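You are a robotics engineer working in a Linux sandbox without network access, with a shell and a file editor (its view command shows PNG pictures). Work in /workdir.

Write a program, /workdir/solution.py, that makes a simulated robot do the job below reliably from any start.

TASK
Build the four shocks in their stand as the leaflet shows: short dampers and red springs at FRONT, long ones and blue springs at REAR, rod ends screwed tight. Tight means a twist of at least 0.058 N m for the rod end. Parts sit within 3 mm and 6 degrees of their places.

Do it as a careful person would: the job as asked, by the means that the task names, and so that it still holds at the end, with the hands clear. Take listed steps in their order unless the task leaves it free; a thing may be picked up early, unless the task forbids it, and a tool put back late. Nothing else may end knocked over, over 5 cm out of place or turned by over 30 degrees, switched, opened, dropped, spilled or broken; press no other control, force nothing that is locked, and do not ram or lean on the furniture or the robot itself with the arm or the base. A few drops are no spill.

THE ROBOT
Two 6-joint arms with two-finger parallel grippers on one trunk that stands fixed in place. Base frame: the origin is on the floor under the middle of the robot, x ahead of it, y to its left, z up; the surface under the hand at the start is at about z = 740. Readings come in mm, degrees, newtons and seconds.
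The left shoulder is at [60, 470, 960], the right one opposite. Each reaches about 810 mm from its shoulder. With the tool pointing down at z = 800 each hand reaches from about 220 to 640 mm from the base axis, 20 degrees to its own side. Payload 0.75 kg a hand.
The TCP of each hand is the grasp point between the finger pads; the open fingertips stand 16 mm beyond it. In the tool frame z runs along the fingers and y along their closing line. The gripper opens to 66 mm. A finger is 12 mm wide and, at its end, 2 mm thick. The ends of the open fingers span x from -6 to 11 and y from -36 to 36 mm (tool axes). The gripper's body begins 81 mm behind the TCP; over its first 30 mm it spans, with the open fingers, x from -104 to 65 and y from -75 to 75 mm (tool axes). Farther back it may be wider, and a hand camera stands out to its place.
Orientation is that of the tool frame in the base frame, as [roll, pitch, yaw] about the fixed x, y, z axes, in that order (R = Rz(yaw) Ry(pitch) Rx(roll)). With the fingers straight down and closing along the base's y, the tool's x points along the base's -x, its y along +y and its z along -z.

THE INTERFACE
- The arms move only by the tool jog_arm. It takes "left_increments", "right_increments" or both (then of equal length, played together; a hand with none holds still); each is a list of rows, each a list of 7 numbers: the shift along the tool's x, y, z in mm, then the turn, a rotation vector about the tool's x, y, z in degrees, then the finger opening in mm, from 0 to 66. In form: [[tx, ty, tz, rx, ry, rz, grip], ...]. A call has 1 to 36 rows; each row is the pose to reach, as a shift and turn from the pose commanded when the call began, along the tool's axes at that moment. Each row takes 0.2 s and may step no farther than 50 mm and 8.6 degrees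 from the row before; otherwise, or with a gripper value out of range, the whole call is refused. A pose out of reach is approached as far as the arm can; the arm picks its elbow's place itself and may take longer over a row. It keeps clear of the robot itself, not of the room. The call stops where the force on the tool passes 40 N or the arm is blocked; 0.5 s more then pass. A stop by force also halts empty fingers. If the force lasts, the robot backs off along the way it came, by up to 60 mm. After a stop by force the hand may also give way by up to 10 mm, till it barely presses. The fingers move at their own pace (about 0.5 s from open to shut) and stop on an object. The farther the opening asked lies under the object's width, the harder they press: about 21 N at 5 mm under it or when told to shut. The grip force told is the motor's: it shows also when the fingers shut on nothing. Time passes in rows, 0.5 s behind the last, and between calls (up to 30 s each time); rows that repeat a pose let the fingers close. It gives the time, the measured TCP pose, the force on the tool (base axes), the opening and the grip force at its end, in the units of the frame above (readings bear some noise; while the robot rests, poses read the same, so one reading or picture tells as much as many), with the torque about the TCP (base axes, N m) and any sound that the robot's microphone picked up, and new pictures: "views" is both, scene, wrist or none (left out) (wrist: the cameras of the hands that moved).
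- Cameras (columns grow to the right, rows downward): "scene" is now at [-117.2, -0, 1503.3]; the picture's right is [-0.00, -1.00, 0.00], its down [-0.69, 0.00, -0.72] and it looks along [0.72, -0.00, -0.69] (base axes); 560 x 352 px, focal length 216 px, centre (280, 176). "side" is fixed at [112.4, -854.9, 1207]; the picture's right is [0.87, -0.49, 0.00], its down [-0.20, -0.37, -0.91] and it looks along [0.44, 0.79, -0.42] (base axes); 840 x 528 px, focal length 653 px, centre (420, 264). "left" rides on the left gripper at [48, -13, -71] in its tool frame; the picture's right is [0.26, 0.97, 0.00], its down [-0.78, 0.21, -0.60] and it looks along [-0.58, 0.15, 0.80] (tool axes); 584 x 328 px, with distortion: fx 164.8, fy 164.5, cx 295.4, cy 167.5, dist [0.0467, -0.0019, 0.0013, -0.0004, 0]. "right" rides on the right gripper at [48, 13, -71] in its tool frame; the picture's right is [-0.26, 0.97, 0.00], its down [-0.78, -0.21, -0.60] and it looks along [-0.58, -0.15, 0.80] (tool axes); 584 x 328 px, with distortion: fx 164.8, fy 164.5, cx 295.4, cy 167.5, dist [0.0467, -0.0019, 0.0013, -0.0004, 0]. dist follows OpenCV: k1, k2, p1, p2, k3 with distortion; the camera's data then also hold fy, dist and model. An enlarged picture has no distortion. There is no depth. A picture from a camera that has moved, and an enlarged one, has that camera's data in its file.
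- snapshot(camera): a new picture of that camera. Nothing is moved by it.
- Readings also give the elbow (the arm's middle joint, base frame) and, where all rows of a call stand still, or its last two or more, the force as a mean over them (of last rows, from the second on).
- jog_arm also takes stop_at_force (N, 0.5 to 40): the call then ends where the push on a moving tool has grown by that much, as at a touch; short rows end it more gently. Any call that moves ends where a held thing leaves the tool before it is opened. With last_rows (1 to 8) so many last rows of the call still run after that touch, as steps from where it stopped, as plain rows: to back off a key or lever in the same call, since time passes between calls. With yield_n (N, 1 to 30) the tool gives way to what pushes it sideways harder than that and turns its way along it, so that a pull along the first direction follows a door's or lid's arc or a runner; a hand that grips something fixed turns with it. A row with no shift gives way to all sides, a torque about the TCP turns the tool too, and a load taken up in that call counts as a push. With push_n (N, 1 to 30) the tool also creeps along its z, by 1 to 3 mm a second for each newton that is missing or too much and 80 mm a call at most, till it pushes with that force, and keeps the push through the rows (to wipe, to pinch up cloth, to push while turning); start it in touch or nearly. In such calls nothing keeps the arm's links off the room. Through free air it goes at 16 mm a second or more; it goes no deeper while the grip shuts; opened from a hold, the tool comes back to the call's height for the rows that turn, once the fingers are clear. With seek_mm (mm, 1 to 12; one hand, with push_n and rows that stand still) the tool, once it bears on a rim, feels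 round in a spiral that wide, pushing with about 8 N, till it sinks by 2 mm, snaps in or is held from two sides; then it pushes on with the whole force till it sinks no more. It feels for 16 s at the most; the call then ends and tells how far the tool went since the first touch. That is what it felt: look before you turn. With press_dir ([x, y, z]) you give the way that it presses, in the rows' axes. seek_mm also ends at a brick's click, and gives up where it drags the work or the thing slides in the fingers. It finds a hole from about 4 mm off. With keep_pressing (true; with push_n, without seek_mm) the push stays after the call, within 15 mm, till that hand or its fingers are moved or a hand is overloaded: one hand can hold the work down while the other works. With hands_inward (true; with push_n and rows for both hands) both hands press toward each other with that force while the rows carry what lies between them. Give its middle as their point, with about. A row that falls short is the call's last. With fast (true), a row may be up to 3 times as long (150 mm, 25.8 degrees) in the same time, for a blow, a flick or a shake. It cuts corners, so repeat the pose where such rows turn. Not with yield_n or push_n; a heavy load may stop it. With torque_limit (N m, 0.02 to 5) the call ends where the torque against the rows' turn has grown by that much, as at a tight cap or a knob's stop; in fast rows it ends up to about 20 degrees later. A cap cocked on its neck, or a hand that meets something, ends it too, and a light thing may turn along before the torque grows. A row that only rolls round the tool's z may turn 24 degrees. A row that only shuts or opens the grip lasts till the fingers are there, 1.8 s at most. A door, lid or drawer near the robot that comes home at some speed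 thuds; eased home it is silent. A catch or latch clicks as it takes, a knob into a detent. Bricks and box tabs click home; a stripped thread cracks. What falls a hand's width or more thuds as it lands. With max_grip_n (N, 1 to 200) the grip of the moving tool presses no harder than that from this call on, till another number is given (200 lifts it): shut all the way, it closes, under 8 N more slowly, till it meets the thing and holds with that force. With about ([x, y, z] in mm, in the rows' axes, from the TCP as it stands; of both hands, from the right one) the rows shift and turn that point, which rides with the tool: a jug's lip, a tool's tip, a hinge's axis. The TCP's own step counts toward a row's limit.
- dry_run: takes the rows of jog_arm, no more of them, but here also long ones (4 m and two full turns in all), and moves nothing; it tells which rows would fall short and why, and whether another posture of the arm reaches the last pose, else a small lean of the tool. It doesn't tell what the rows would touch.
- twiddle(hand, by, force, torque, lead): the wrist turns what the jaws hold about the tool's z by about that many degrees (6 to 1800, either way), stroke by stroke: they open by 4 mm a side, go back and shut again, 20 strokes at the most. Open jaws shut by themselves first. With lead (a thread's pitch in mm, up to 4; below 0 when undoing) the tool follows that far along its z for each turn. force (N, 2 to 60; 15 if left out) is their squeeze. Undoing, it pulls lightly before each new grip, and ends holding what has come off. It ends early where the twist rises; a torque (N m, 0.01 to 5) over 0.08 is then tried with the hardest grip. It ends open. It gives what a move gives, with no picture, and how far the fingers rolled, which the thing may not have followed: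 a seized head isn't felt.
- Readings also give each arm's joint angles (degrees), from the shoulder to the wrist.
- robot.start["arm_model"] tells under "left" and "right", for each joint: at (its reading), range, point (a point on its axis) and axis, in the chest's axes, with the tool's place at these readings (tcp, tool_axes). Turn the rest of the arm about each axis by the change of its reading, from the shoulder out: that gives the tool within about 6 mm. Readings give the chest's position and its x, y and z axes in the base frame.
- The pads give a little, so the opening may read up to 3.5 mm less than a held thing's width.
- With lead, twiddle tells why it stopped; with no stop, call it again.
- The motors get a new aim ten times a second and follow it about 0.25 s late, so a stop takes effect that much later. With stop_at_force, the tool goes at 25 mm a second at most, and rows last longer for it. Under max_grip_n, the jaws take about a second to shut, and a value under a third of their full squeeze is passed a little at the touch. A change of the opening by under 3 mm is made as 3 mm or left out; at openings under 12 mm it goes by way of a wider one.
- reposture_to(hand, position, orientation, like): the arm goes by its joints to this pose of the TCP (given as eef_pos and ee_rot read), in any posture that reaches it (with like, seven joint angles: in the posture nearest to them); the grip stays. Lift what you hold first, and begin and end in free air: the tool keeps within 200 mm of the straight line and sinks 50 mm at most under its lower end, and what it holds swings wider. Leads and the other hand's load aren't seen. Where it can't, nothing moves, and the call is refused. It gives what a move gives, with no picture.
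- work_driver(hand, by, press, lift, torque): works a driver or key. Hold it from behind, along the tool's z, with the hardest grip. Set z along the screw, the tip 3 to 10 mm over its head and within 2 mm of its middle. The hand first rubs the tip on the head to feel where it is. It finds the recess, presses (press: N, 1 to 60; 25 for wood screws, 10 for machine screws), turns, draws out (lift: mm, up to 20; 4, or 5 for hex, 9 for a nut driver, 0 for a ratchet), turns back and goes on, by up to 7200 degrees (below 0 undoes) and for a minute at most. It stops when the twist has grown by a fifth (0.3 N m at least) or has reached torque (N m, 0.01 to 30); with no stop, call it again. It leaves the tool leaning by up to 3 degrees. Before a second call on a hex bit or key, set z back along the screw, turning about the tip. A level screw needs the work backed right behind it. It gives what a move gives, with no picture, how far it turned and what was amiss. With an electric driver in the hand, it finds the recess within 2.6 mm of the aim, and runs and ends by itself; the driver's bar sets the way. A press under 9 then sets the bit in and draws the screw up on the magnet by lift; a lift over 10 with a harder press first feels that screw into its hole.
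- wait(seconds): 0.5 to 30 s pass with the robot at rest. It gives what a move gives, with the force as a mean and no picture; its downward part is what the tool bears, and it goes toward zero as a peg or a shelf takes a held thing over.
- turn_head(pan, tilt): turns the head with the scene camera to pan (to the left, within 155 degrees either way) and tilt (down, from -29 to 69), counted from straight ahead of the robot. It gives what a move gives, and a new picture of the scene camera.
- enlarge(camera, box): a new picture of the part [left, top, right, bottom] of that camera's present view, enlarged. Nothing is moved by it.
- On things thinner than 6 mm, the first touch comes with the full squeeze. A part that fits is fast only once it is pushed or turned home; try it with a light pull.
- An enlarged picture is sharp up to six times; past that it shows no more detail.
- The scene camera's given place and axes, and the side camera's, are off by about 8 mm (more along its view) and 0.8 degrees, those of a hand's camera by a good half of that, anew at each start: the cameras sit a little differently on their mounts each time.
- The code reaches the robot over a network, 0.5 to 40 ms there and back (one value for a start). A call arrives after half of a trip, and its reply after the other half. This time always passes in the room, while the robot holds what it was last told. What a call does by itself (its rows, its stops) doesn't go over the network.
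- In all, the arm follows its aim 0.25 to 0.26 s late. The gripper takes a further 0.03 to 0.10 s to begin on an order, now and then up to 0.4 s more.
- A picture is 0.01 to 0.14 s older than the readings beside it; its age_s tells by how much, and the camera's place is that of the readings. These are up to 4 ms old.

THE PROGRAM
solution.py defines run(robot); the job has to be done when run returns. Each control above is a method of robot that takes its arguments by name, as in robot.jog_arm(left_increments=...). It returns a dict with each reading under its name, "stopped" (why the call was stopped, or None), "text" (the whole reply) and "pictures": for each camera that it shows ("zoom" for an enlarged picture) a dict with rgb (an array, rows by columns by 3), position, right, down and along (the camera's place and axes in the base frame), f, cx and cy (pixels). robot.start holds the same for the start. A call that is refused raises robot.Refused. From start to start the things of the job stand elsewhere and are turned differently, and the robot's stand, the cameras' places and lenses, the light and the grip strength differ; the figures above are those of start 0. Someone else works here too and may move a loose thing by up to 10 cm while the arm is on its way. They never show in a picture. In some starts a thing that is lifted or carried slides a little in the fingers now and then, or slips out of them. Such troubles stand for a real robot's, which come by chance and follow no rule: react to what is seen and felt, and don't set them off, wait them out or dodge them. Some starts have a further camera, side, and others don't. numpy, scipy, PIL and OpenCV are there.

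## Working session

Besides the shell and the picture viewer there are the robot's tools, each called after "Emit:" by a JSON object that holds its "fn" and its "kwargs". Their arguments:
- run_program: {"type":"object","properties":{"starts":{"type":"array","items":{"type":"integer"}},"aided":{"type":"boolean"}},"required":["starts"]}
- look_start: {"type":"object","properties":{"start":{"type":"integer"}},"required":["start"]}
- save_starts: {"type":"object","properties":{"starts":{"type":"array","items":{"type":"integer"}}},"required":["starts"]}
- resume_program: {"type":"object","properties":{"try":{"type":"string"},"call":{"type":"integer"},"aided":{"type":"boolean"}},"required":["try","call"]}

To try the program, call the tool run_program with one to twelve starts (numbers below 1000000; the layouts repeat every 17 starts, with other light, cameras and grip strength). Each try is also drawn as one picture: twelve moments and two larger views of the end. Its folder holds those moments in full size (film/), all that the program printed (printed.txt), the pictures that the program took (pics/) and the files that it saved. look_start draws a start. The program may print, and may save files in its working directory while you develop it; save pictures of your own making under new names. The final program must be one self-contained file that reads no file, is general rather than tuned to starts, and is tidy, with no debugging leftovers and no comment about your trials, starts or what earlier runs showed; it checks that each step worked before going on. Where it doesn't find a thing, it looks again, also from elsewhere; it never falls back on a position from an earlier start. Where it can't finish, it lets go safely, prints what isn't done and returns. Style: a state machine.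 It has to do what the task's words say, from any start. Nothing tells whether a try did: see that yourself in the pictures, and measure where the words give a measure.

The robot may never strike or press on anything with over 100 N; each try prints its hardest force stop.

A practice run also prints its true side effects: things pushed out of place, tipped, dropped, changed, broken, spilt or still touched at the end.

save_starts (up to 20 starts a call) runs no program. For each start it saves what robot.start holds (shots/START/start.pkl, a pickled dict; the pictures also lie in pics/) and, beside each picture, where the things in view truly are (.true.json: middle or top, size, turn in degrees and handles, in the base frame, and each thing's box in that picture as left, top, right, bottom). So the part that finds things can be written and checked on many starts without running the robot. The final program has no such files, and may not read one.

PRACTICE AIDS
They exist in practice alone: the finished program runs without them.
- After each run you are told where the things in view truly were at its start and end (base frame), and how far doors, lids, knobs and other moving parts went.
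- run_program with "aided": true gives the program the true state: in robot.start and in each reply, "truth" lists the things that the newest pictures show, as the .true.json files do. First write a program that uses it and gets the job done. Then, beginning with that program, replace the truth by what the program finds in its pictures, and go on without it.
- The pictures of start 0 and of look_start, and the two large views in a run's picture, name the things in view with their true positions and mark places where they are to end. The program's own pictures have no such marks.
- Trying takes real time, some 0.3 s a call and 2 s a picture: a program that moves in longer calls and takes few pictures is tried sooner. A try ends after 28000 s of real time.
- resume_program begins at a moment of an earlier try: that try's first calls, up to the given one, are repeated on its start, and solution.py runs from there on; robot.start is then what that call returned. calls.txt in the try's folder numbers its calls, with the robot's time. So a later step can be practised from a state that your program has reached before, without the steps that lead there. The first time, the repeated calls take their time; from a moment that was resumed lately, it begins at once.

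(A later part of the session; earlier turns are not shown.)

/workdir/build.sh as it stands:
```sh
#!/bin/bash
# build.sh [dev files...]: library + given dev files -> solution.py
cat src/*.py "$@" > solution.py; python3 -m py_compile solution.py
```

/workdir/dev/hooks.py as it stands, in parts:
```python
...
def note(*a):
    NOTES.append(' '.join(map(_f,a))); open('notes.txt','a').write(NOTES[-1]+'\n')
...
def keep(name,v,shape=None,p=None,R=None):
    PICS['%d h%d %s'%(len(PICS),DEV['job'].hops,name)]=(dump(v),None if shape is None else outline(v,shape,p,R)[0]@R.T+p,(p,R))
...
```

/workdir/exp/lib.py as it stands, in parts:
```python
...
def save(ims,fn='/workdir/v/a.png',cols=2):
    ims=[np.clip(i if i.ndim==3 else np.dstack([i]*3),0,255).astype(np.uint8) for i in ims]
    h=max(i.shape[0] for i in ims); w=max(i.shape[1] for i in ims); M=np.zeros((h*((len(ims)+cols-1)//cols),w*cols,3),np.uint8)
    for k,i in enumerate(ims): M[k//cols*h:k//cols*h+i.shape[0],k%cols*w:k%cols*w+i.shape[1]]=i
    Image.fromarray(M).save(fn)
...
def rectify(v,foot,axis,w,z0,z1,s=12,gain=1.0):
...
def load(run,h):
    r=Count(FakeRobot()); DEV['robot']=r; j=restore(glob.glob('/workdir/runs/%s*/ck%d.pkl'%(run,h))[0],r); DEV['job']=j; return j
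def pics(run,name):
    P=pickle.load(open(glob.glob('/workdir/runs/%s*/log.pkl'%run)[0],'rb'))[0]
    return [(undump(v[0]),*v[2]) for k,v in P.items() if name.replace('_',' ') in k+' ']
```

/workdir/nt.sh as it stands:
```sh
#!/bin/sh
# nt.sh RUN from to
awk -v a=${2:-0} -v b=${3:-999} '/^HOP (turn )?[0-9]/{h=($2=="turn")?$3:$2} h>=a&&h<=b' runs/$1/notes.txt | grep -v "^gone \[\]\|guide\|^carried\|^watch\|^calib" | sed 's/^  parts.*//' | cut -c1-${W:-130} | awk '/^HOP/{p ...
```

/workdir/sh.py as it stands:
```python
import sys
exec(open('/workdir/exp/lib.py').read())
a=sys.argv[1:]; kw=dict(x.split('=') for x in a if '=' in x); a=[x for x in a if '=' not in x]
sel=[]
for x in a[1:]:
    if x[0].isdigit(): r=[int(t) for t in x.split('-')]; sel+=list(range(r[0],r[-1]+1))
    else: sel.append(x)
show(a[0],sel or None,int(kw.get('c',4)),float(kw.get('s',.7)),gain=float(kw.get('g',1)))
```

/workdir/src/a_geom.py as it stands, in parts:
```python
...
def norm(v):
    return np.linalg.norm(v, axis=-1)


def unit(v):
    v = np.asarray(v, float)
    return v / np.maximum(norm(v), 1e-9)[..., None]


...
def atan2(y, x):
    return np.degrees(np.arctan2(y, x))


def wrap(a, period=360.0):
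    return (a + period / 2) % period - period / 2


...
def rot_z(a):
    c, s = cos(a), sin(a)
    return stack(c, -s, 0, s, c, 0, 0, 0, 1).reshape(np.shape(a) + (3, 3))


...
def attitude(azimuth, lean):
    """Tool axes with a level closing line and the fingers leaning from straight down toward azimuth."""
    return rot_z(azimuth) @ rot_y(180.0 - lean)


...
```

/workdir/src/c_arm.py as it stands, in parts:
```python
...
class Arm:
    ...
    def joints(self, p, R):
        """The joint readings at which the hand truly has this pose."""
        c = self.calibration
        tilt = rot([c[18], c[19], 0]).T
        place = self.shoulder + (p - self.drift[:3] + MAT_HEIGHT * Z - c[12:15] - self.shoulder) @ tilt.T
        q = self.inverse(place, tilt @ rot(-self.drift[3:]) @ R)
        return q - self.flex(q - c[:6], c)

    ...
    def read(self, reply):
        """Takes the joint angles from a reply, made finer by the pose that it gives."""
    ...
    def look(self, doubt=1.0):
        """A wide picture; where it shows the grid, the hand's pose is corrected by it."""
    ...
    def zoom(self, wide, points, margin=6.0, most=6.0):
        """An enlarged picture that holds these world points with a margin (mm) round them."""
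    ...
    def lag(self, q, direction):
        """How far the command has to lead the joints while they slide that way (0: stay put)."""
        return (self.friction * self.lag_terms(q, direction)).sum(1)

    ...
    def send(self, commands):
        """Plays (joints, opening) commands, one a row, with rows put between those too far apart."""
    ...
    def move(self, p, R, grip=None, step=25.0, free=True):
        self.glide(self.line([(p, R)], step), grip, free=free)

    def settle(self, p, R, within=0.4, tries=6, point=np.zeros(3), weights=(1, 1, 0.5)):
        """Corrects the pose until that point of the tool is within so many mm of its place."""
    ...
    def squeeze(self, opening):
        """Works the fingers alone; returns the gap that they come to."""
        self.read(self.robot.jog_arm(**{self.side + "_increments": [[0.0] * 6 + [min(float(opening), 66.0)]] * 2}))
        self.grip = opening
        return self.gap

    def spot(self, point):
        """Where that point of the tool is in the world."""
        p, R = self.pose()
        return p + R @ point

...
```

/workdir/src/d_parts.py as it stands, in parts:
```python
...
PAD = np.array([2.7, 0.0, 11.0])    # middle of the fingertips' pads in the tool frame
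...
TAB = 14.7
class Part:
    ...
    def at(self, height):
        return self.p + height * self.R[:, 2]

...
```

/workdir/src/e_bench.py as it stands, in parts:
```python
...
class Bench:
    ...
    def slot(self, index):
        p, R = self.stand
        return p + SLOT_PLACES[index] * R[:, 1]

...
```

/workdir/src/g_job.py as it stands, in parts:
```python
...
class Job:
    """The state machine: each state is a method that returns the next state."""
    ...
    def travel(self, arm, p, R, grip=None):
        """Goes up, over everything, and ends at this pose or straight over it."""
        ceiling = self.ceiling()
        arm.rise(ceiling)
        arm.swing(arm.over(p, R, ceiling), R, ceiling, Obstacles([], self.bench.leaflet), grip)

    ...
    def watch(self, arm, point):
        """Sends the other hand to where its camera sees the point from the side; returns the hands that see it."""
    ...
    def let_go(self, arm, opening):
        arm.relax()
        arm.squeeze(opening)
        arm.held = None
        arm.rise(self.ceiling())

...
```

```bash
cd /workdir && W=200 ./nt.sh 037_start7 11 11; grep -h -A12 "^HOP [0-9]* c" runs/03[67]_*/notes.txt | grep -E "^(HOP [0-9]+ c|depth|check)" | awk '/^HOP/{if(l)print l; l=($0~/#/)?$2" "$4" "$5:""; next} l{l=l" | "$0} END{print l}' | sed 's/depth //g;s/check //' | cut -c1-190 | tail -45; python3 sh.py 037_start7 h11_held h11_down h11_check c=3 s=.7
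```

```text
HOP 11 c(329,-96) L -61/25>-37/25#1 c2 @674; sight 0.96 0.98 (-0.2,0.1,-0.1) (0,0.0,0.3); grip 1.1 23.7; gauge 0.65 0.82 (0,0.3,-0.5) (-0.8,1.2,0); depth 19.4 23:(0.7,0.4,2.0)(1.6,0.2,-19.4); check 0.84 0.88 (-0.6,-4.7,0.6) (3.8,-2.3,0); 
18 L -114/30>-45/30#2 | 17.7 35:(-0.0,0.0,1.0)(2.3,1.4,-17.7) | 18.5 24:(-0.1,0.9,2.3)(5.1,-0.8,-18.5) | 18.1 22:(-0.1,0.5,2.3)(2.7,0.1,-18.1) | 17.9 22:(0.4,0.9,1.5)(4.0,0.2,-17.9)
19 R 67/30>53/30#2 | 16.1 45:(-0.6,-0.2,0.3)(2.6,-0.4,-16.1) | 15.5 21:(-0.5,-0.4,0.5)(1.8,-1.0,-15.5) | 15.7 20:(-0.3,0.0,1.1)(3.3,0.1,-15.7) | 15.7 22:(0.9,-0.5,2.4)(2.9,-0.1,-15.7)
20 L -7/30>-45/30#2 | 16.0 32:(0.1,-0.4,2.2)(2.5,-0.6,-16.0) | 15.8 18:(-0.2,2.1,2.3)(2.1,1.2,-15.8) | 16.1 18:(-0.9,3.2,2.2)(3.0,0.6,-16.1) | 15.9 18:(-0.5,1.1,2.3)(1.7,0.7,-15.9)
21 R 67/30>53/30#2 | 16.7 34:(-0.8,2.7,2.4)(2.4,-1.5,-16.7) | 16.7 24:(0.4,-0.4,2.0)(2.8,-1.1,-16.7) | 16.8 22:(-0.3,-1.8,2.1)(2.6,-0.0,-16.8) | 16.9 22:(0.0,-1.4,1.8)(2.6,-0.8,-16.9)
22 L -4/30>-45/30#2 | 15.7 32:(1.0,-1.1,1.4)(3.8,0.9,-15.7) | 15.4 18:(-0.5,2.3,1.6)(3.3,1.1,-15.4) | 15.7 18:(-1.3,1.1,1.4)(1.8,1.4,-15.7) | 15.0 17:(-1.7,2.1,-1.2)(2.3,1.5,-15.0)
23 R 61/30>53/30#2 | 16.1 34:(-0.7,4.8,2.5)(2.3,-0.0,-16.1) | 16.0 22:(-0.1,-0.5,1.3)(2.9,-0.8,-16.0) | 1.4 12:(-0.6,-0.6,1.7)(2.0,-0.8,-1.4) | 16.2 22:(0.3,-0.2,2.2)(3.5,-0.1,-16.2)
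13 L -68/30>-45/30#2
14 L -60/25>-38/25#0 | 17.7 23:(0.7,0.0,2.0)(2.7,0.6,-17.7) | 17.1 22:(0.6,0.0,2.0)(2.5,-0.5,-17.1) | 17.3 23:(1.2,-0.5,2.2)(2.5,0.7,-17.3) | 18.3 24:(-0.9,0.2,2.3)(3.4,0.8,-18.3)
15 R 61/25>45/25#3 | 19.2 38:(-0.6,1.0,1.5)(2.3,0.7,-19.2) | 0.72 0.93 (0.3,-0.1,-0.5) (0.3,-0.3,0.0)
16 R -24/30>45/30#2 | -0.07 11:(-1.5,-0.3,1.9)(1.4,-0.1,0.1) | 19.3 26:(-0.5,-0.5,1.2)(3.3,-0.3,-19.3) | 0.76 0.89 (0.8,0.3,-0.3) (0.3,-0.5,-0.0)
17 L -105/30>-38/30#1 | 19.1 24:(-0.9,-0.2,0.8)(3.6,1.6,-19.1) | 0.76 0.90 (0.0,-0.5,-0.2) (-0.0,-0.4,0.0)
19 L -105/30>-38/30#0 | 17.2 22:(0.3,0.8,2.5)(2.3,-0.1,-17.2) | 16.9 22:(-0.4,1.8,0.8)(3.2,1.4,-16.9) | 18.8 23:(0.3,3.3,1.6)(3.8,2.1,-18.8) | 0.80 0.93 (0.4,-0.8,-0.1) (-0.0,-0.3,0.0)
9 R 53/30>45/30#3 | 16.0 22:(0.3,0.2,1.4)(3.1,0.1,-16.0) | 16.2 22:(0.1,-0.7,1.6)(2.5,-0.1,-16.2) | 16.0 22:(0.4,0.6,0.9)(3.2,0.5,-16.0) | 16.3 23:(-1.0,-0.5,1.8)(2.8,0.1,-16.3)
10 L -99/25>-37/25#1 | 18.0 22:(0.2,0.4,1.2)(1.5,1.1,-18.0) | 18.2 27:(0.4,0.0,2.2)(6.9,0.7,-18.2) | 16.5 22:(-0.3,-0.2,1.8)(2.8,0.4,-16.5) | 18.6 25:(-0.1,0.1,1.9)(3.6,0.8,-18.6)
11 R -52/40>53/40#2 | 15.7 23:(-1.3,0.3,-0.5)(1.8,0.8,-15.7) | 15.6 23:(0.2,-0.3,2.1)(3.0,0.6,-15.6) | 16.0 22:(-0.3,0.6,2.5)(1.2,1.0,-16.0) | 15.9 23:(-0.1,0.4,2.3)(1.3,0.9,-15.9)
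13 L -52/25>-30/25#0 | 18.4 23:(0.5,-0.5,2.5)(2.7,-0.0,-18.4) | 19.4 25:(-0.5,-0.3,1.7)(4.7,1.3,-19.4) | 0.73 0.89 (0.2,-0.6,-0.4) (-0.1,-0.5,0.0)
12 R 23/20>38/20#3 | 17.6 25:(0.9,-0.3,2.1)(3.7,-0.7,-17.6) | 0.79 0.92 (-0.1,-0.1,-0.3) (0.1,-0.4,0.0)
13 R 99/25>38/25#2 | 17.0 23:(-0.3,-0.4,1.6)(2.5,0.3,-17.0) | 0.77 0.92 (0.4,-0.5,-0.3) (-0.3,-0.3,0.0)
14 R 90/35>15/35#1 | 17.5 24:(-0.4,-0.4,0.4)(2.1,-0.8,-17.5) | 0.78 0.92 (0.3,0.3,0.0) (-0.3,-0.4,-0.0)
12 L -52/25>-37/25#0 | 17.0 23:(-0.6,-0.4,-0.2)(1.0,-0.4,-17.0) | 0.75 0.88 (-0.1,0.3,-0.1) (-0.1,-0.5,0.0)
13 R 66/20>45/20#3 | 20.5 28:(-0.3,-0.4,-0.1)(5.6,-0.9,-20.5) | 0.73 0.89 (0.2,-0.6,-0.5) (0.3,-0.4,0.0)
14 R 164/30>68/30#2 | 18.5 26:(-0.1,-0.5,2.3)(4.9,-0.4,-18.5) | 0.70 0.86 (0.4,0.5,-0.3) (0.3,-0.4,-0.0)
15 R 160/40>15/40#1 | 15.9 22:(-2.2,0.5,2.2)(2.7,-0.1,-15.9) | 0.80 0.92 (-0.4,0.6,0.5) (0.0,-0.3,0.0)
13 L -23/30>-23/30#0 | 17.6 24:(-0.0,0.2,0.5)(3.4,-0.9,-17.6) | 0.80 0.92 (-0.0,-0.4,-0.5) (-0.1,-0.5,-0.0)
14 L -60/35>-30/35#1 | 18.5 23:(-0.2,-0.6,2.2)(1.8,-0.7,-18.5) | 0.78 0.93 (-0.2,-0.3,-0.2) (0.2,-0.1,0.0)
15 R 59/25>37/25#3 | 19.8 25:(-0.6,0.3,2.2)(3.4,-0.1,-19.8) | 0.79 0.94 (0.2,0.1,-0.4) (0.2,-0.4,0.0)
16 R 15/35>60/35#2 | 16.3 22:(-0.6,-0.0,-0.1)(5.0,-0.8,-16.3) | 0.74 0.87 (0.3,0.1,-0.3) (0.0,-0.1,0.0)
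11 R 8/25>38/25#3 | 17.6 24:(0.3,-0.1,1.7)(4.0,0.4,-17.6) | 0.76 0.92 (0.2,-0.3,-0.3) (0.1,-0.4,0.0)
12 R 32/30>38/30#2 | 17.2 22:(0.4,-0.2,1.3)(2.8,-0.4,-17.2) | 0.77 0.89 (0.3,0.5,-0.2) (0.1,-0.7,-0.0)
13 R -105/45>15/45#1 | 16.2 21:(-0.6,0.3,1.3)(1.5,0.0,-16.2) | 0.76 0.92 (0.1,0.6,0.0) (-0.3,0.4,0.0)
14 R 89/40>53/40#0 | 17.0 23:(-0.9,-0.9,0.3)(1.2,0.9,-17.0) | 0.76 0.92 (-0.4,0.1,-0.2) (-0.2,-0.1,0.0)
11 L -61/25>-37/25#1 | 19.4 23:(0.7,0.4,2.0)(1.6,0.2,-19.4) | 0.84 0.88 (-0.6,-4.7,0.6) (3.8,-2.3,0.0)
12 R 41/25>45/25#3 | 20.2 27:(-0.2,-0.8,2.2)(6.2,-1.1,-20.2) | 0.79 0.90 (0.3,-0.2,-0.4) (0.4,-0.3,0.0)
13 R 67/40>23/40#2 | 16.6 23:(0.6,0.4,2.1)(1.7,-0.3,-16.6) | 0.70 0.80 (1.1,1.4,-0.0) (-0.1,-0.8,-0.0)
14 L -37/30>-7/30#0 | 21.0 25:(-1.5,0.5,0.4)(4.5,1.0,-21.0) | 0.74 0.89 (-0.1,0.0,-0.2) (0.1,-0.5,-0.0)
11 L -68/30>-45/30#2
12 R 52/30>52/30#3 | 17.1 23:(0.4,-0.3,1.6)(3.3,-1.0,-17.1) | 0.77 0.91 (-0.1,0.3,-0.3) (0.0,-0.4,0.0)
13 L -106/35>-68/35#2 | 17.0 22:(-0.1,-0.5,1.0)(1.5,-0.0,-17.0) | 0.74 0.90 (0.4,-0.0,-0.3) (-0.0,-0.4,-0.0)
14 L -66/45>-105/45#1 | 17.1 22:(0.0,-0.5,0.8)(2.1,-1.0,-17.1) | 0.75 0.92 (-0.2,0.6,-0.3) (-0.2,0.0,-0.0)
16 L -68/20>-38/20#0
17 L -121/20>-38/20#0 | 17.1 21:(-0.5,-0.6,0.6)(2.4,-0.3,-17.1) | 0.77 0.89 (0.2,-0.0,-0.3) (-0.0,-0.5,-0.0)
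12 R 60/30>52/30#3 | 18.5 25:(0.2,0.2,1.6)(4.7,-1.2,-18.5) | 0.76 0.90 (-0.0,-0.4,-0.5) (0.2,-0.2,-0.0)
13 R -36/40>30/40#2 | 16.2 24:(-0.3,-0.1,1.8)(2.7,-0.1,-16.2) | 0.71 0.88 (-0.7,-0.1,-0.0) (0.1,-0.6,-0.0)
14 L -120/20>-38/20#1 | 18.7 23:(0.3,-0.2,2.4)(2.3,0.3,-18.7) | 0.76 0.86 (0.4,-0.7,-0.2) (-0.1,-0.7,-0.0)
16 L -60/25>-68/25#0 | 18.1 24:(-0.8,-0.2,1.0)(5.1,-1.9,-18.1) | 0.73 0.86 (-0.6,-0.4,0.1) (-0.4,-0.4,-0.0)
```

View /workdir/v/a.png

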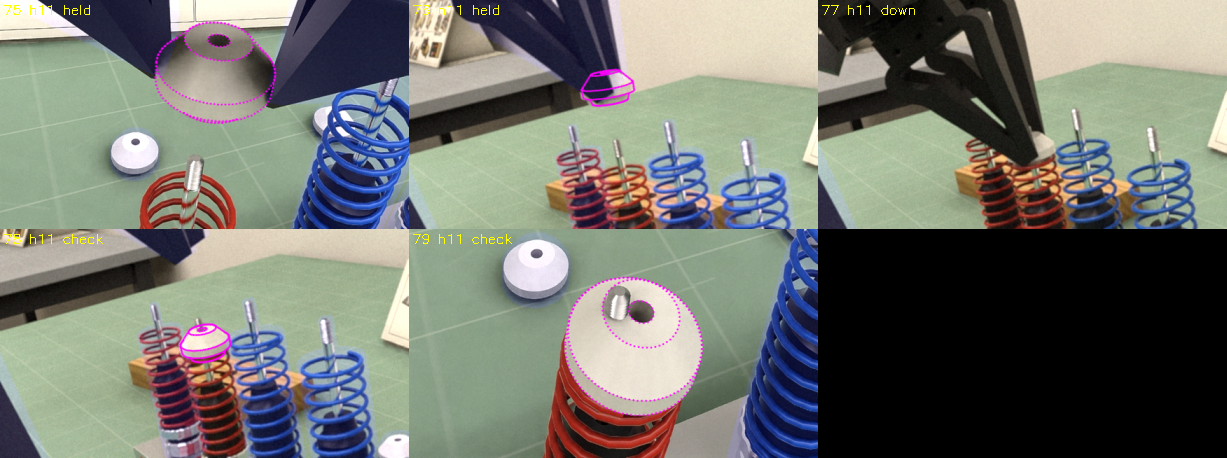

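```bash
cd /workdir && cat > dev/t16.py <<'E'

RESUME='/workdir/runs/037_start7/ck12.pkl'
def _t(self):
  try:
    B=self.bench; A=self.arms[1]; cup=B.shocks[1][2]; c=cup.at(9.2)+[-0.6,-4.7,0.6]; R=attitude(-37,25)
    self.travel(A,c-R@PAD,R,36); A.look(); eyes=self.watch(A,c); W=eyes[-1]
    def pic(n):
        keep(n,W.zoom(W.look(),[c+20*Z,c-70*Z],12)); keep(n,A.zoom(A.look(),[A.spot(PAD),A.spot(PAD)-15*Z],16)); note(n,A.spot(PAD)-c,A.gap,np.array(A.reply[A.side+'_contact_force']))
    A.move(c+20*Z-R@PAD,R); A.settle(c-R@PAD,R,0.9,4); pic('open'); A.squeeze(0); pic('shut')
    for z in (4,9,14):
        A.move(c+z*Z-R@PAD,R,free=False); pic('up%d'%z)
    A.move(c-R@PAD,R,free=False); self.let_go(A,36); pic('end')
  except Trouble as t: note(t)
  return None
_t.__name__='choose'; Job.choose=_t
E
./build.sh dev/hooks.py dev/t16.py
```

```text
(no output)
```

Emit:
{"fn": "resume_program", "kwargs": {"try": "037_start7", "call": 730}}

```text
start 7: the program ran to its end; ended at 831 s after 39 calls; force stops 0; side effects: none; picture: runs/043_start7/film.png
truly, at the start (base frame, mm): short damper middle [598.0, 239.0, 801.0], turned -91.0 degrees; red spring middle [522.0, 267.0, 769.0], turned -67.0 degrees; spring cup middle [329.0, -97.0, 747.0], turned -126.0 degrees; short damper middle [584.0, 334.0, 801.0], turned -84.0 degrees; red spring middle [409.0, 357.0, 769.0], turned -47.0 degrees; spring cup middle [610.0, 57.0, 747.0], turned 163.0 degrees; long damper middle [591.0, 287.0, 809.0], turned -77.0 degrees; blue spring middle [387.0, 135.0, 777.0], turned 64.0 degrees; spring cup middle [596.0, -66.0, 747.0], turned 43.0 degrees; long damper middle [605.0, 192.0, 809.0], turned -70.0 degrees; blue spring middle [357.0, 257.0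, 777.0], turned 121.0 degrees; spring cup middle [444.0, -13.0, 747.0], turned 38.0 degrees; rod end middle [642.0, -85.0, 747.0], turned -51.0 degrees; rod end middle [578.0, -235.0, 759.0], turned 104.0 degrees; rod end middle [542.0, -266.0, 759.0], turned -98.0 degrees; rod end middle [526.0, -295.0, 766.0], turned -99.0 degrees
truly, at the end (base frame, mm): short damper middle [505.0, 134.0, 805.0], turned -90.0 degrees; red spring middle [505.0, 134.0, 814.0], turned -87.0 degrees; spring cup middle [482.0, 87.0, 852.0], turned -138.0 degrees; short damper middle [493.0, 85.0, 811.0], turned -92.0 degrees; red spring middle [491.0, 85.0, 820.0], turned -110.0 degrees; spring cup middle [610.0, 57.0, 747.0], turned 163.0 degrees; long damper middle [505.0, -34.0, 813.0], turned -90.0 degrees; blue spring middle [505.0, -35.0, 822.0], turned 64.0 degrees; spring cup middle [596.0, -66.0, 747.0], turned 43.0 degrees; long damper middle [505.0, 22.0, 813.0], turned -91.0 degrees; blue spring middle [506.0, 22.0, 822.0], turned -13.0 degrees; spring cup middle [444.0, -13.0, 747.0], turned 38.0 degrees; rod end middle [420.0, -138.0, 747.0], turned 58.0 degrees; rod end middle [354.0, -211.0, 745.0], turned 133.0 degrees; rod end middle [542.0, -266.0, 759.0], turned -98.0 degrees; rod end middle [526.0, -295.0, 766.0], turned -99.0 degrees
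Not done: shock 1 from the front lacks its cup, rod end.
Not done: shock 2 from the front lacks its rod end.
Not done: shock 3 from the front lacks its cup, rod end.
Not done: shock 4 from the front lacks its cup, rod end.
hops 11 calls 769 20 s cpu 2 [] [] []
```

```bash
cd /workdir && cat runs/043_start7/notes.txt; python3 sh.py 043_start7 0-11 c=4 s=.55
```

```text
watch 67.5 260.0 10.5
open (0.0,-1.5,1.4) 36.0 (0.6,-1.2,-1.7)
shut (0.4,-0.3,1.4) 23.9 (-1.7,1.3,-0.7)
up4 (-0.3,1.5,2.5) 23.9 (0.8,0.4,-1.0)
up9 (0.9,1.2,11.1) 23.9 (6.1,-2.6,-1.0)
up14 (-0.9,1.5,15.7) 23.9 (-1.0,2.6,-0.2)
end (3.1,-0.1,50.4) 35.8 (-7.1,5.5,-2.8)
```

View /workdir/v/a.png

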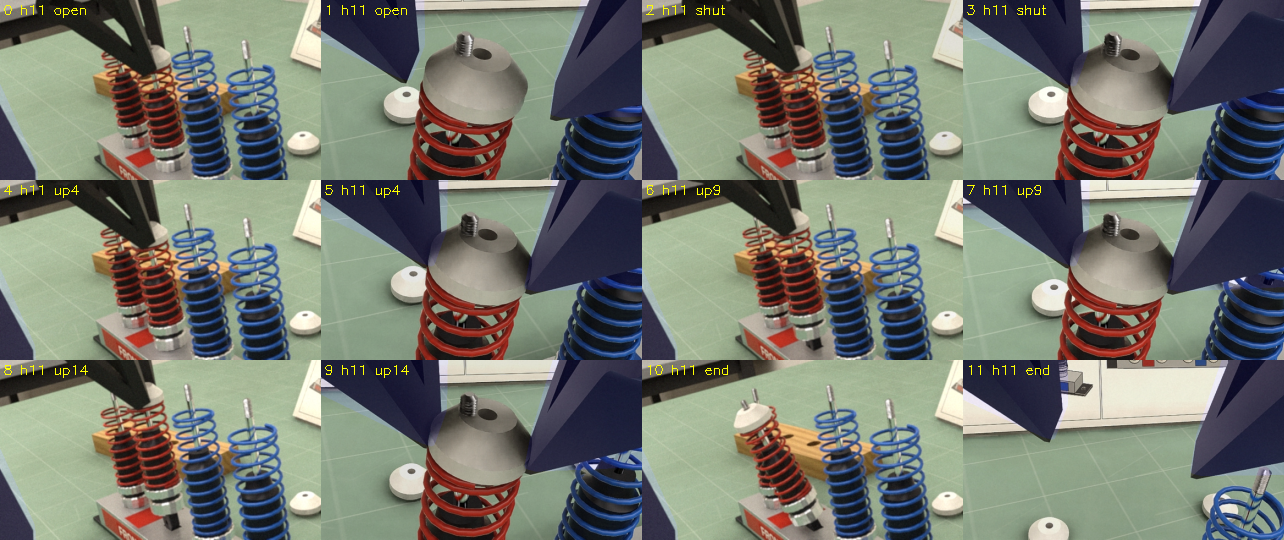

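```bash
cd /workdir && cat > exp/cp1.py <<'E'
exec(open('/workdir/exp/lib.py').read())
j=load('037_start7',11); B=j.bench; s=B.slot(1); ims=[]
for v,p,R in pics('037_start7','h11_held')+pics('037_start7','h11_down')+pics('037_start7','h11_check')[:1]:
    ims.append(rectify(v,s-TAB*Z,Z,15,70,125,s=8,gain=.6)); print(p if p is None else p-s, atan2(*(s-v.p)[1::-1]))
save(ims,cols=4)
E
python3 exp/cp1.py; W=200 ./nt.sh 037_start7 7 10 | cut -c1-330
```

```text
[  0.11  -1.75 113.3 ] -29.105974065616692
[  0.11  -1.75 113.3 ] 65.69633718462573
None 65.75292034440413
[-0.29 -4.06 73.97] 65.76435553340731

HOP 7 s(522,267) L -22/20>-37/20#0 c1 @459; sight 0.85 0.83 (-2.2,0.2,-0.5) (0,0,0); grip 0.68 23.2; gauge 0.90 0.90 (1.9,-0.6,0.7) (0.2,-1.2,0); depth 37.2 22:(-0.1,-0.4,1.9)(-0.8,-0.3,-25.1); check 0.85 0.84 (-0.2,-0.1,-1.3) (0.2,0.1,0); 
HOP 8 S(387,135) R 75/40>75/40#3 c2 @512; sight 0.90 0.87 (0.2,0.4,0) (0,0,0); grip 1.6 23.5; gauge 0.74 0.74 (-0.7,0.7,0.2) (2.6,-0.2,0); depth 48.2 23:(0,1.2,2.2)(0.7,0.5,-23.4); check 0.85 0.86 (-1.1,-1.1,-1.1) (0.5,-0.2,0); 
HOP 9 s(409,356) L 37/25>-15/25#1 c2 @569; sight 0.99 1.0 (0.2,-0.1,-0.1) (0,0,0); grip 0.69 23.7; gauge 0.91 0.90 (-0.3,0.6,1.6) (0.2,-1.9,0); depth 37.9 21:(-0.2,-0.1,1.2)(0.7,-0.2,-21.5); check 0.80 0.77 (-0.9,0.1,0.3) (-0.4,-0.8,0); 
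HOP 10 S(357,256) L 113/35>-22/35#2 c2 @620; sight 0.92 0.89 (0,0.1,0) (0,0.0,0); grip 0.70 23.5; gauge 0.76 0.77 (-2.4,0.6,0.2) (-1.3,-1.3,0); depth 50.1 21:(0,0.4,2.1)(-0.3,0.6,-22.0); check 0.81 0.77 (0.2,-0.1,-2.0) (0,-0.2,0); 
```

View /workdir/v/a.png

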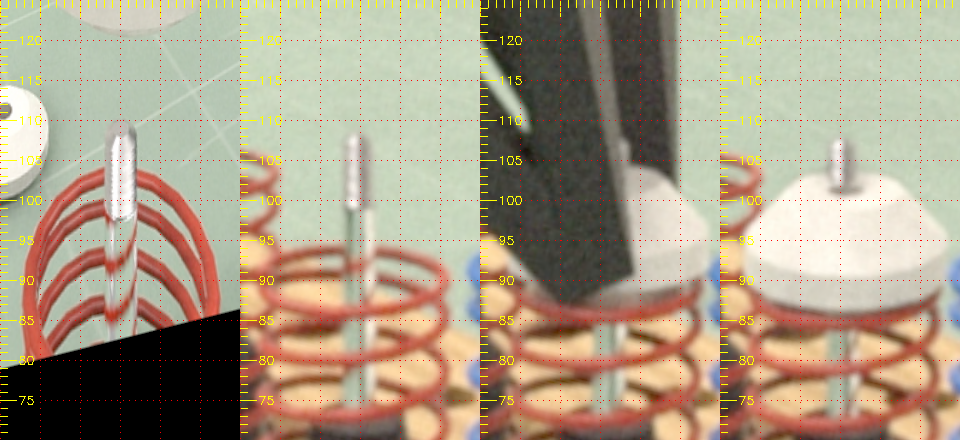

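```bash
cd /workdir && sed -n '690,731p' runs/037_start7/calls.txt | awk '{printf "%s:%s ",$1,$4}'; cat > dev/t17.py <<'E'

RESUME='/workdir/runs/037_start7/ck11.pkl'
def _t(self):
    A=self.arms[1]; r=self.robot
    def pic(n):
        w=r.snapshot(camera='left'); z=r.enlarge(camera='left',box=[215,120,375,210]); Image.fromarray(z['pictures']['zoom']['rgb'][::-1,::-1]).save(n+'.png')
    print(r.start['left_finger_gap'],r.start['left_contact_force'],r.start['left_eef_pos'])
    pic('a'); return None
from PIL import Image
_t.__name__='choose'; Job.choose=_t
E
./build.sh dev/hooks.py dev/t17.py
```

```text
690:snapshot 691:enlarge 692:snapshot 693:enlarge 694:jog_arm 695:jog_arm 696:jog_arm 697:jog_arm 698:jog_arm 699:jog_arm 700:jog_arm 701:jog_arm 702:jog_arm 703:jog_arm 704:jog_arm 705:jog_arm 706:jog_arm 707:jog_arm 708:jog_arm 709:jog_arm 710:jog_arm 711:jog_arm 712:jog_arm 713:jog_arm 714:jog_arm 715:jog_arm 716:jog_arm 717:jog_arm 718:snapshot 719:enlarge 720:jog_arm 721:jog_arm 722:jog_arm 723:snapshot 724:enlarge 725:snapshot 726:enlarge 727:jog_arm 728:jog_arm 729:snapshot 730:snapshot 731:jog_arm 
```

```bash
cd /workdir && cat > dev/t17.py <<'E'

from PIL import Image
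def run(r):
    def pic(n):
        z=r.enlarge(camera='left',box=[215,120,375,210]); Image.fromarray(z['pictures']['zoom']['rgb'][::-1,::-1]).save(n+'.png')
    pic('a')
    o=r.jog_arm(left_increments=[[0,0,0,0,0,0,36]]*2); print(o['left_eef_pos'],o['left_contact_force']); pic('b')
E
./build.sh dev/t17.py
```

```text
(no output)
```

Emit:
{"fn": "resume_program", "kwargs": {"try": "037_start7", "call": 720}}

```text
start 7: the program ran to its end; ended at 789 s after 3 calls; force stops 0; side effects: none; picture: runs/044_start7/film.png
truly, at the start (base frame, mm): short damper middle [598.0, 239.0, 801.0], turned -91.0 degrees; red spring middle [522.0, 267.0, 769.0], turned -67.0 degrees; spring cup middle [329.0, -97.0, 747.0], turned -126.0 degrees; short damper middle [584.0, 334.0, 801.0], turned -84.0 degrees; red spring middle [409.0, 357.0, 769.0], turned -47.0 degrees; spring cup middle [610.0, 57.0, 747.0], turned 163.0 degrees; long damper middle [591.0, 287.0, 809.0], turned -77.0 degrees; blue spring middle [387.0, 135.0, 777.0], turned 64.0 degrees; spring cup middle [596.0, -66.0, 747.0], turned 43.0 degrees; long damper middle [605.0, 192.0, 809.0], turned -70.0 degrees; blue spring middle [357.0, 257.0, 777.0], turned 121.0 degrees; spring cup middle [444.0, -13.0, 747.0], turned 38.0 degrees; rod end middle [642.0, -85.0, 747.0], turned -51.0 degrees; rod end middle [578.0, -235.0, 759.0], turned 104.0 degrees; rod end middle [542.0, -266.0, 759.0], turned -98.0 degrees; rod end middle [526.0, -295.0, 766.0], turned -99.0 degrees
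truly, at the end (base frame, mm): short damper middle [505.0, 134.0, 805.0], turned -90.0 degrees; red spring middle [505.0, 134.0, 814.0], turned -96.0 degrees; spring cup middle [505.0, 78.0, 846.0], turned -103.0 degrees; short damper middle [505.0, 78.0, 805.0], turned -89.0 degrees; red spring middle [505.0, 78.0, 814.0], turned -99.0 degrees; spring cup middle [610.0, 57.0, 747.0], turned 163.0 degrees; long damper middle [505.0, -34.0, 813.0], turned -90.0 degrees; blue spring middle [505.0, -35.0, 822.0], turned 64.0 degrees; spring cup middle [596.0, -66.0, 747.0], turned 43.0 degrees; long damper middle [505.0, 22.0, 813.0], turned -91.0 degrees; blue spring middle [506.0, 22.0, 822.0], turned -13.0 degrees; spring cup middle [444.0, -13.0, 747.0], turned 38.0 degrees; rod end middle [420.0, -138.0, 747.0], turned 58.0 degrees; rod end middle [354.0, -211.0, 745.0], turned 133.0 degrees; rod end middle [542.0, -266.0, 759.0], turned -98.0 degrees; rod end middle [526.0, -295.0, 766.0], turned -99.0 degrees
[504.8, 78.5, 862.0] [-0.2, 0.7, 0.2]
```

Emit:
{"fn": "resume_program", "kwargs": {"try": "037_start7", "call": 721}}

```text
start 7: the program ran to its end; ended at 790 s after 3 calls; force stops 0; side effects: none; picture: runs/045_start7/film.png
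truly, at the start (base frame, mm): short damper middle [598.0, 239.0, 801.0], turned -91.0 degrees; red spring middle [522.0, 267.0, 769.0], turned -67.0 degrees; spring cup middle [329.0, -97.0, 747.0], turned -126.0 degrees; short damper middle [584.0, 334.0, 801.0], turned -84.0 degrees; red spring middle [409.0, 357.0, 769.0], turned -47.0 degrees; spring cup middle [610.0, 57.0, 747.0], turned 163.0 degrees; long damper middle [591.0, 287.0, 809.0], turned -77.0 degrees; blue spring middle [387.0, 135.0, 777.0], turned 64.0 degrees; spring cup middle [596.0, -66.0, 747.0], turned 43.0 degrees; long damper middle [605.0, 192.0, 809.0], turned -70.0 degrees; blue spring middle [357.0, 257.0, 777.0], turned 121.0 degrees; spring cup middle [444.0, -13.0, 747.0], turned 38.0 degrees; rod end middle [642.0, -85.0, 747.0], turned -51.0 degrees; rod end middle [578.0, -235.0, 759.0], turned 104.0 degrees; rod end middle [542.0, -266.0, 759.0], turned -98.0 degrees; rod end middle [526.0, -295.0, 766.0], turned -99.0 degrees
truly, at the end (base frame, mm): short damper middle [505.0, 134.0, 805.0], turned -90.0 degrees; red spring middle [505.0, 134.0, 814.0], turned -96.0 degrees; spring cup middle [504.0, 74.0, 847.0], turned -140.0 degrees; short damper middle [505.0, 78.0, 805.0], turned -90.0 degrees; red spring middle [505.0, 77.0, 815.0], turned -110.0 degrees; spring cup middle [610.0, 57.0, 747.0], turned 163.0 degrees; long damper middle [505.0, -34.0, 813.0], turned -90.0 degrees; blue spring middle [505.0, -35.0, 822.0], turned 64.0 degrees; spring cup middle [596.0, -66.0, 747.0], turned 43.0 degrees; long damper middle [505.0, 22.0, 813.0], turned -91.0 degrees; blue spring middle [506.0, 22.0, 822.0], turned -13.0 degrees; spring cup middle [444.0, -13.0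, 747.0], turned 38.0 degrees; rod end middle [420.0, -138.0, 747.0], turned 58.0 degrees; rod end middle [354.0, -211.0, 745.0], turned 133.0 degrees; rod end middle [542.0, -266.0, 759.0], turned -98.0 degrees; rod end middle [526.0, -295.0, 766.0], turned -99.0 degrees
[504.5, 78.6, 861.7] [-1.2, 2.3, -0.1]
```

```bash
cd /workdir && cat > dev/t16.py <<'E'

RESUME='/workdir/runs/037_start7/ck12.pkl'
def _t(self):
  try:
    B=self.bench; A=self.arms[1]; cup=B.shocks[1][2]; off=np.array([-0.6,-4.7,0.6]); c=cup.at(9.2)+off; R=attitude(-37,25); way=unit(-off*[1,1,0])
    self.travel(A,c-R@PAD,R,36); A.look(); eyes=self.watch(A,c); W=eyes[-1]
    def pic(n):
        keep(n,W.zoom(W.look(),[c+20*Z,c-70*Z],12)); keep(n,A.zoom(A.look(),[A.spot(PAD),A.spot(PAD)-5*Z],16)); note(n,A.spot(PAD)-c,A.gap,np.array(A.reply[A.side+'_contact_force']))
    A.move(c+20*Z-R@PAD,R); A.settle(c-R@PAD,R,0.9,4); A.squeeze(0)
    for d in (8,14,20):
        A.send([(q+A.lag(q,np.zeros(6)),0) for q in [A.joints(c+d*way-2*Z-R@PAD,R)]*6]); pic('push%d'%d)
    for k in range(2):
      for a in (-20,20,0):
        Q=rot_z(a)@R; A.send([(q+A.lag(q,np.zeros(6)),0) for q in [A.joints(c+14*way-2*Z-Q@PAD,Q)]*3])
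      pic('twist')
    A.move(cup.at(9.2)-R@PAD,R,free=False); self.let_go(A,36); pic('end')
  except Trouble as t: note(t)
  return None
_t.__name__='choose'; Job.choose=_t
E
./build.sh dev/hooks.py dev/t16.py
```

```text
(no output)
```

Emit:
{"fn": "resume_program", "kwargs": {"try": "037_start7", "call": 730}}

```text
start 7: the program ran to its end; ended at 840 s after 33 calls; force stops 0; side effects: none; picture: runs/046_start7/film.png
truly, at the start (base frame, mm): short damper middle [598.0, 239.0, 801.0], turned -91.0 degrees; red spring middle [522.0, 267.0, 769.0], turned -67.0 degrees; spring cup middle [329.0, -97.0, 747.0], turned -126.0 degrees; short damper middle [584.0, 334.0, 801.0], turned -84.0 degrees; red spring middle [409.0, 357.0, 769.0], turned -47.0 degrees; spring cup middle [610.0, 57.0, 747.0], turned 163.0 degrees; long damper middle [591.0, 287.0, 809.0], turned -77.0 degrees; blue spring middle [387.0, 135.0, 777.0], turned 64.0 degrees; spring cup middle [596.0, -66.0, 747.0], turned 43.0 degrees; long damper middle [605.0, 192.0, 809.0], turned -70.0 degrees; blue spring middle [357.0, 257.0, 777.0], turned 121.0 degrees; spring cup middle [444.0, -13.0, 747.0], turned 38.0 degrees; rod end middle [642.0, -85.0, 747.0], turned -51.0 degrees; rod end middle [578.0, -235.0, 759.0], turned 104.0 degrees; rod end middle [542.0, -266.0, 759.0], turned -98.0 degrees; rod end middle [526.0, -295.0, 766.0], turned -99.0 degrees
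truly, at the end (base frame, mm): short damper middle [505.0, 134.0, 805.0], turned -90.0 degrees; red spring middle [505.0, 134.0, 814.0], turned -96.0 degrees; spring cup middle [504.0, 74.0, 847.0], turned -141.0 degrees; short damper middle [505.0, 78.0, 805.0], turned -90.0 degrees; red spring middle [505.0, 77.0, 815.0], turned -111.0 degrees; spring cup middle [610.0, 57.0, 747.0], turned 163.0 degrees; long damper middle [505.0, -34.0, 813.0], turned -90.0 degrees; blue spring middle [505.0, -35.0, 822.0], turned 64.0 degrees; spring cup middle [596.0, -66.0, 747.0], turned 43.0 degrees; long damper middle [505.0, 22.0, 813.0], turned -91.0 degrees; blue spring middle [506.0, 22.0, 822.0], turned -13.0 degrees; spring cup middle [444.0, -13.0, 747.0], turned 38.0 degrees; rod end middle [420.0, -138.0, 747.0], turned 58.0 degrees; rod end middle [354.0, -211.0, 745.0], turned 133.0 degrees; rod end middle [542.0, -266.0, 759.0], turned -98.0 degrees; rod end middle [526.0, -295.0, 766.0], turned -99.0 degrees
Not done: shock 1 from the front lacks its cup, rod end.
Not done: shock 2 from the front lacks its rod end.
Not done: shock 3 from the front lacks its cup, rod end.
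Not done: shock 4 from the front lacks its cup, rod end.
hops 11 calls 763 24 s cpu 1 [] ['STOPPED 763 stopped in row 5 (left hand): the held thing left the tool; the commanded pose is now the measured'] []
```

```bash
cd /workdir && cut -c1-200 runs/046_start7/notes.txt; python3 sh.py 046_start7 0-11 c=4 s=.55
```

```text
watch 67.5 260.0 10.5
push8 (0.1,3.8,-0.4) 23.9 (10.3,-10.4,1.3)
push14 (-0.2,8.3,-0.1) 23.8 (6.5,-9.8,0.6)
push20 (-0.4,12.4,-0.1) 23.8 (9.9,-12.0,0.7)
twist (2.8,10.6,1.5) 23.2 (10.7,-9.7,2.6)
STOPPED 763 stopped in row 5 (left hand): the held thing left the tool; the commanded pose is now the measured one ['_run_code', '<module>', 'run', 'run', '_t', 'send']
the left arm was held up: stopped in row 5 (left hand): the held thing left the tool; the commanded pose is now the measured one
```

View /workdir/v/a.png

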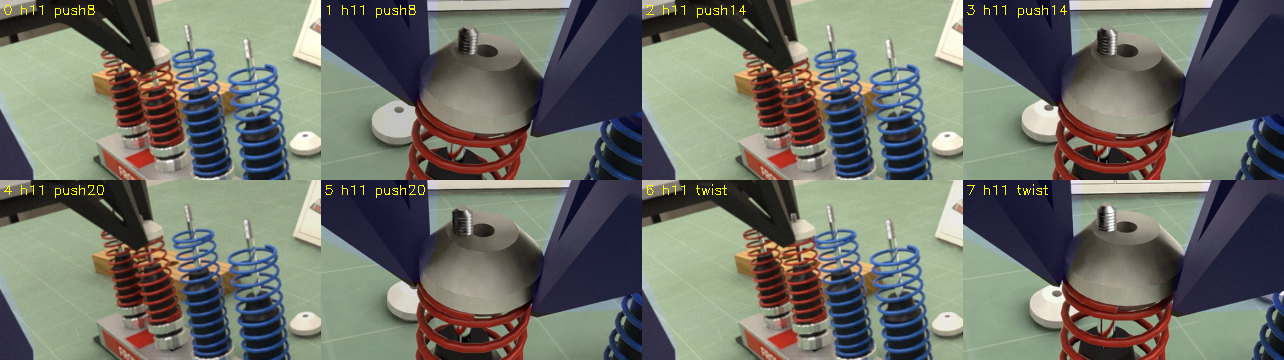

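```bash
cd /workdir && cat > dev/t17.py <<'E'

def run(r):
    def cup(o):
        t=min((t for t in o['truth'] if 'cup' in t['name']),key=lambda t:norm(np.array(t['centre'])-[505,78,846])) if isinstance(o['truth'],list) else None
        return np.array(t['centre'])-[505,78,846],t['yaw']
    out=[]
    for k in range(120):
        o=r.jog_arm(left_increments=[[0,0,0,0,0,0,36]]*2,views='wrist')
        if k==0: print(str(o['truth'])[:300])
        c,y=cup(o); out.append('%d'%y+('' if norm(c)<1.5 else str(c.round(1))))
        if norm(c[:2])>2.5: break
        r.jog_arm(left_increments=[[0,0,0,0,0,0,0]]*2)
    print(k,' '.join(out))
E
./build.sh dev/t17.py
```

```text
(no output)
```

Emit:
{"fn": "resume_program", "kwargs": {"try": "037_start7", "call": 720, "aided": true}}

```text
start 7: the program ran to its end; ended at 806 s after 15 calls; force stops 0; side effects: none; picture: runs/047_start7/film.png
truly, at the start (base frame, mm): short damper middle [598.0, 239.0, 801.0], turned -91.0 degrees; red spring middle [522.0, 267.0, 769.0], turned -67.0 degrees; spring cup middle [329.0, -97.0, 747.0], turned -126.0 degrees; short damper middle [584.0, 334.0, 801.0], turned -84.0 degrees; red spring middle [409.0, 357.0, 769.0], turned -47.0 degrees; spring cup middle [610.0, 57.0, 747.0], turned 163.0 degrees; long damper middle [591.0, 287.0, 809.0], turned -77.0 degrees; blue spring middle [387.0, 135.0, 777.0], turned 64.0 degrees; spring cup middle [596.0, -66.0, 747.0], turned 43.0 degrees; long damper middle [605.0, 192.0, 809.0], turned -70.0 degrees; blue spring middle [357.0, 257.0, 777.0], turned 121.0 degrees; spring cup middle [444.0, -13.0, 747.0], turned 38.0 degrees; rod end middle [642.0, -85.0, 747.0], turned -51.0 degrees; rod end middle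 [578.0, -235.0, 759.0], turned 104.0 degrees; rod end middle [542.0, -266.0, 759.0], turned -98.0 degrees; rod end middle [526.0, -295.0, 766.0], turned -99.0 degrees
truly, at the end (base frame, mm): short damper middle [505.0, 134.0, 805.0], turned -90.0 degrees; red spring middle [505.0, 134.0, 814.0], turned -96.0 degrees; spring cup middle [504.0, 84.0, 847.0], turned -77.0 degrees; short damper middle [505.0, 81.0, 806.0], turned -90.0 degrees; red spring middle [504.0, 82.0, 815.0], turned 174.0 degrees; spring cup middle [610.0, 57.0, 747.0], turned 163.0 degrees; long damper middle [505.0, -34.0, 813.0], turned -90.0 degrees; blue spring middle [505.0, -35.0, 822.0], turned 64.0 degrees; spring cup middle [596.0, -66.0, 747.0], turned 43.0 degrees; long damper middle [505.0, 22.0, 813.0], turned -91.0 degrees; blue spring middle [506.0, 22.0, 822.0], turned -13.0 degrees; spring cup middle [444.0, -13.0, 747.0], turned 38.0 degrees; rod end middle [420.0, -138.0, 747.0], turned 58.0 degrees; rod end middle [354.0, -211.0, 745.0], turned 133.0 degrees; rod end middle [542.0, -266.0, 759.0], turned -98.0 degrees; rod end middle [526.0, -295.0, 766.0], turned -99.0 degrees
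[{'name': 'short damper', 'centre': [505.0, 134.0, 805.0], 'size': [26.0, 26.0, 108.0], 'yaw': -90.0, 'tilt': 0, 'foot_top_z': [751.0, 859.0]}, {'name': 'red spring', 'centre': [505.0, 134.0, 814.0], 'size': [25.0, 25.0, 58.0], 'yaw': -96.0, 'tilt': 0, 'foot_top_z': [785.0, 843.0]}, {'name': 'spring
7 -103 -103 -112 21 11 11 9 -77[-1.  6.  1.]
```

```bash
cd /workdir && cat > dev/t17.py <<'E'

def run(r):
    def cup(o):
        f=lambda n,z:min((t for t in o['truth'] if n in t['name']),key=lambda t:norm(np.array(t['centre'])-[505,78,z]))
        t,s=f('cup',846),f('red',814)
        return np.array(t['centre'])-[505,78,846],np.array([t['yaw'],s['yaw']])
    J=lambda g,n=2,**k:r.jog_arm(left_increments=[[0,0,0,0,0,0,g]]*n,**k)
    last=cup(J(36,views='wrist'))[1]
    def cycles(name,n,close,stages):
        nonlocal last
        out=[]
        for k in range(n):
            o=close(); g=o['left_finger_gap'],o['left_grip_force'],o['left_eef_pos'][2]
            for s in stages: J(s)
            c,y=cup(J(36,views='wrist')); d=wrap(y-last); last=y
            out.append(('.' if np.abs(d).max()<3 else '%d/%d'%tuple(d))+('' if norm(c)<1.5 else str(c.round(1))))
            if norm(c[:2])>2.5:
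                c,last=cup(J(36,30,views='wrist')); out.append(str(c))
                if norm(c[:2])>2.5: print(name,g,' '.join(out)); raise SystemExit
        print(name,g,' '.join(out))
    try:
        cycles('light8',30,lambda:J(0,6,max_grip_n=8),[])
        cycles('staged',30,lambda:J(0,max_grip_n=200),[22.5,25.5])
        R=Rotation.from_euler('xyz',r.start['left_ee_rot'],degrees=True).as_matrix()
        for k in range(12):
            o=r.jog_arm(left_increments=[[*(R.T@Z),0,0,0,36]]*2)
            if o['left_eef_pos'][2]>r.start['left_eef_pos'][2]+2: break
        cycles('higher',30,lambda:J(0),[])
    except SystemExit: pass
E
./build.sh dev/t17.py
```

```text
(no output)
```

Emit:
{"fn": "resume_program", "kwargs": {"try": "037_start7", "call": 720, "aided": true}}

```text
start 7: the program ran to its end; ended at 1159 s after 254 calls; force stops 0; side effects: none; picture: runs/048_start7/film.png
truly, at the start (base frame, mm): short damper middle [598.0, 239.0, 801.0], turned -91.0 degrees; red spring middle [522.0, 267.0, 769.0], turned -67.0 degrees; spring cup middle [329.0, -97.0, 747.0], turned -126.0 degrees; short damper middle [584.0, 334.0, 801.0], turned -84.0 degrees; red spring middle [409.0, 357.0, 769.0], turned -47.0 degrees; spring cup middle [610.0, 57.0, 747.0], turned 163.0 degrees; long damper middle [591.0, 287.0, 809.0], turned -77.0 degrees; blue spring middle [387.0, 135.0, 777.0], turned 64.0 degrees; spring cup middle [596.0, -66.0, 747.0], turned 43.0 degrees; long damper middle [605.0, 192.0, 809.0], turned -70.0 degrees; blue spring middle [357.0, 257.0, 777.0], turned 121.0 degrees; spring cup middle [444.0, -13.0, 747.0], turned 38.0 degrees; rod end middle [642.0, -85.0, 747.0], turned -51.0 degrees; rod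 end middle [578.0, -235.0, 759.0], turned 104.0 degrees; rod end middle [542.0, -266.0, 759.0], turned -98.0 degrees; rod end middle [526.0, -295.0, 766.0], turned -99.0 degrees
truly, at the end (base frame, mm): short damper middle [505.0, 134.0, 805.0], turned -90.0 degrees; red spring middle [505.0, 134.0, 814.0], turned -96.0 degrees; spring cup middle [505.0, 78.0, 846.0], turned -174.0 degrees; short damper middle [505.0, 78.0, 805.0], turned -88.0 degrees; red spring middle [505.0, 78.0, 814.0], turned -87.0 degrees; spring cup middle [610.0, 57.0, 747.0], turned 163.0 degrees; long damper middle [505.0, -34.0, 813.0], turned -90.0 degrees; blue spring middle [505.0, -35.0, 822.0], turned 64.0 degrees; spring cup middle [596.0, -66.0, 747.0], turned 43.0 degrees; long damper middle [505.0, 22.0, 813.0], turned -91.0 degrees; blue spring middle [506.0, 22.0, 822.0], turned -13.0 degrees; spring cup middle [444.0, -13.0, 747.0], turned 38.0 degrees; rod end middle [420.0, -138.0, 747.0], turned 58.0 degrees; rod end middle [354.0, -211.0, 745.0], turned 133.0 degrees; rod end middle [542.0, -266.0, 759.0], turned -98.0 degrees; rod end middle [526.0, -295.0, 766.0], turned -99.0 degrees
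light8 (24.6, 9.0, 857.3) . . . . . -11/-3 . . 3/-4 . . . . . -43/-10[1. 6. 0.] [0. 0. 0.] . . . . . . . . . . . . . . .
staged (0.0, 24.9, 858.3) . -11/-1 -3/-1 . -3/0 . . . . -3/0 . . . . . . . . . . . -7/0 -6/0 . . . . . 44/37 56/44
higher (2.2, 32.1, 873.8) . . . . . -49/-26 . . . . . . . . . . . . -37/-6[0. 2. 0.] -6/-6 . . . . . . . . . .
```

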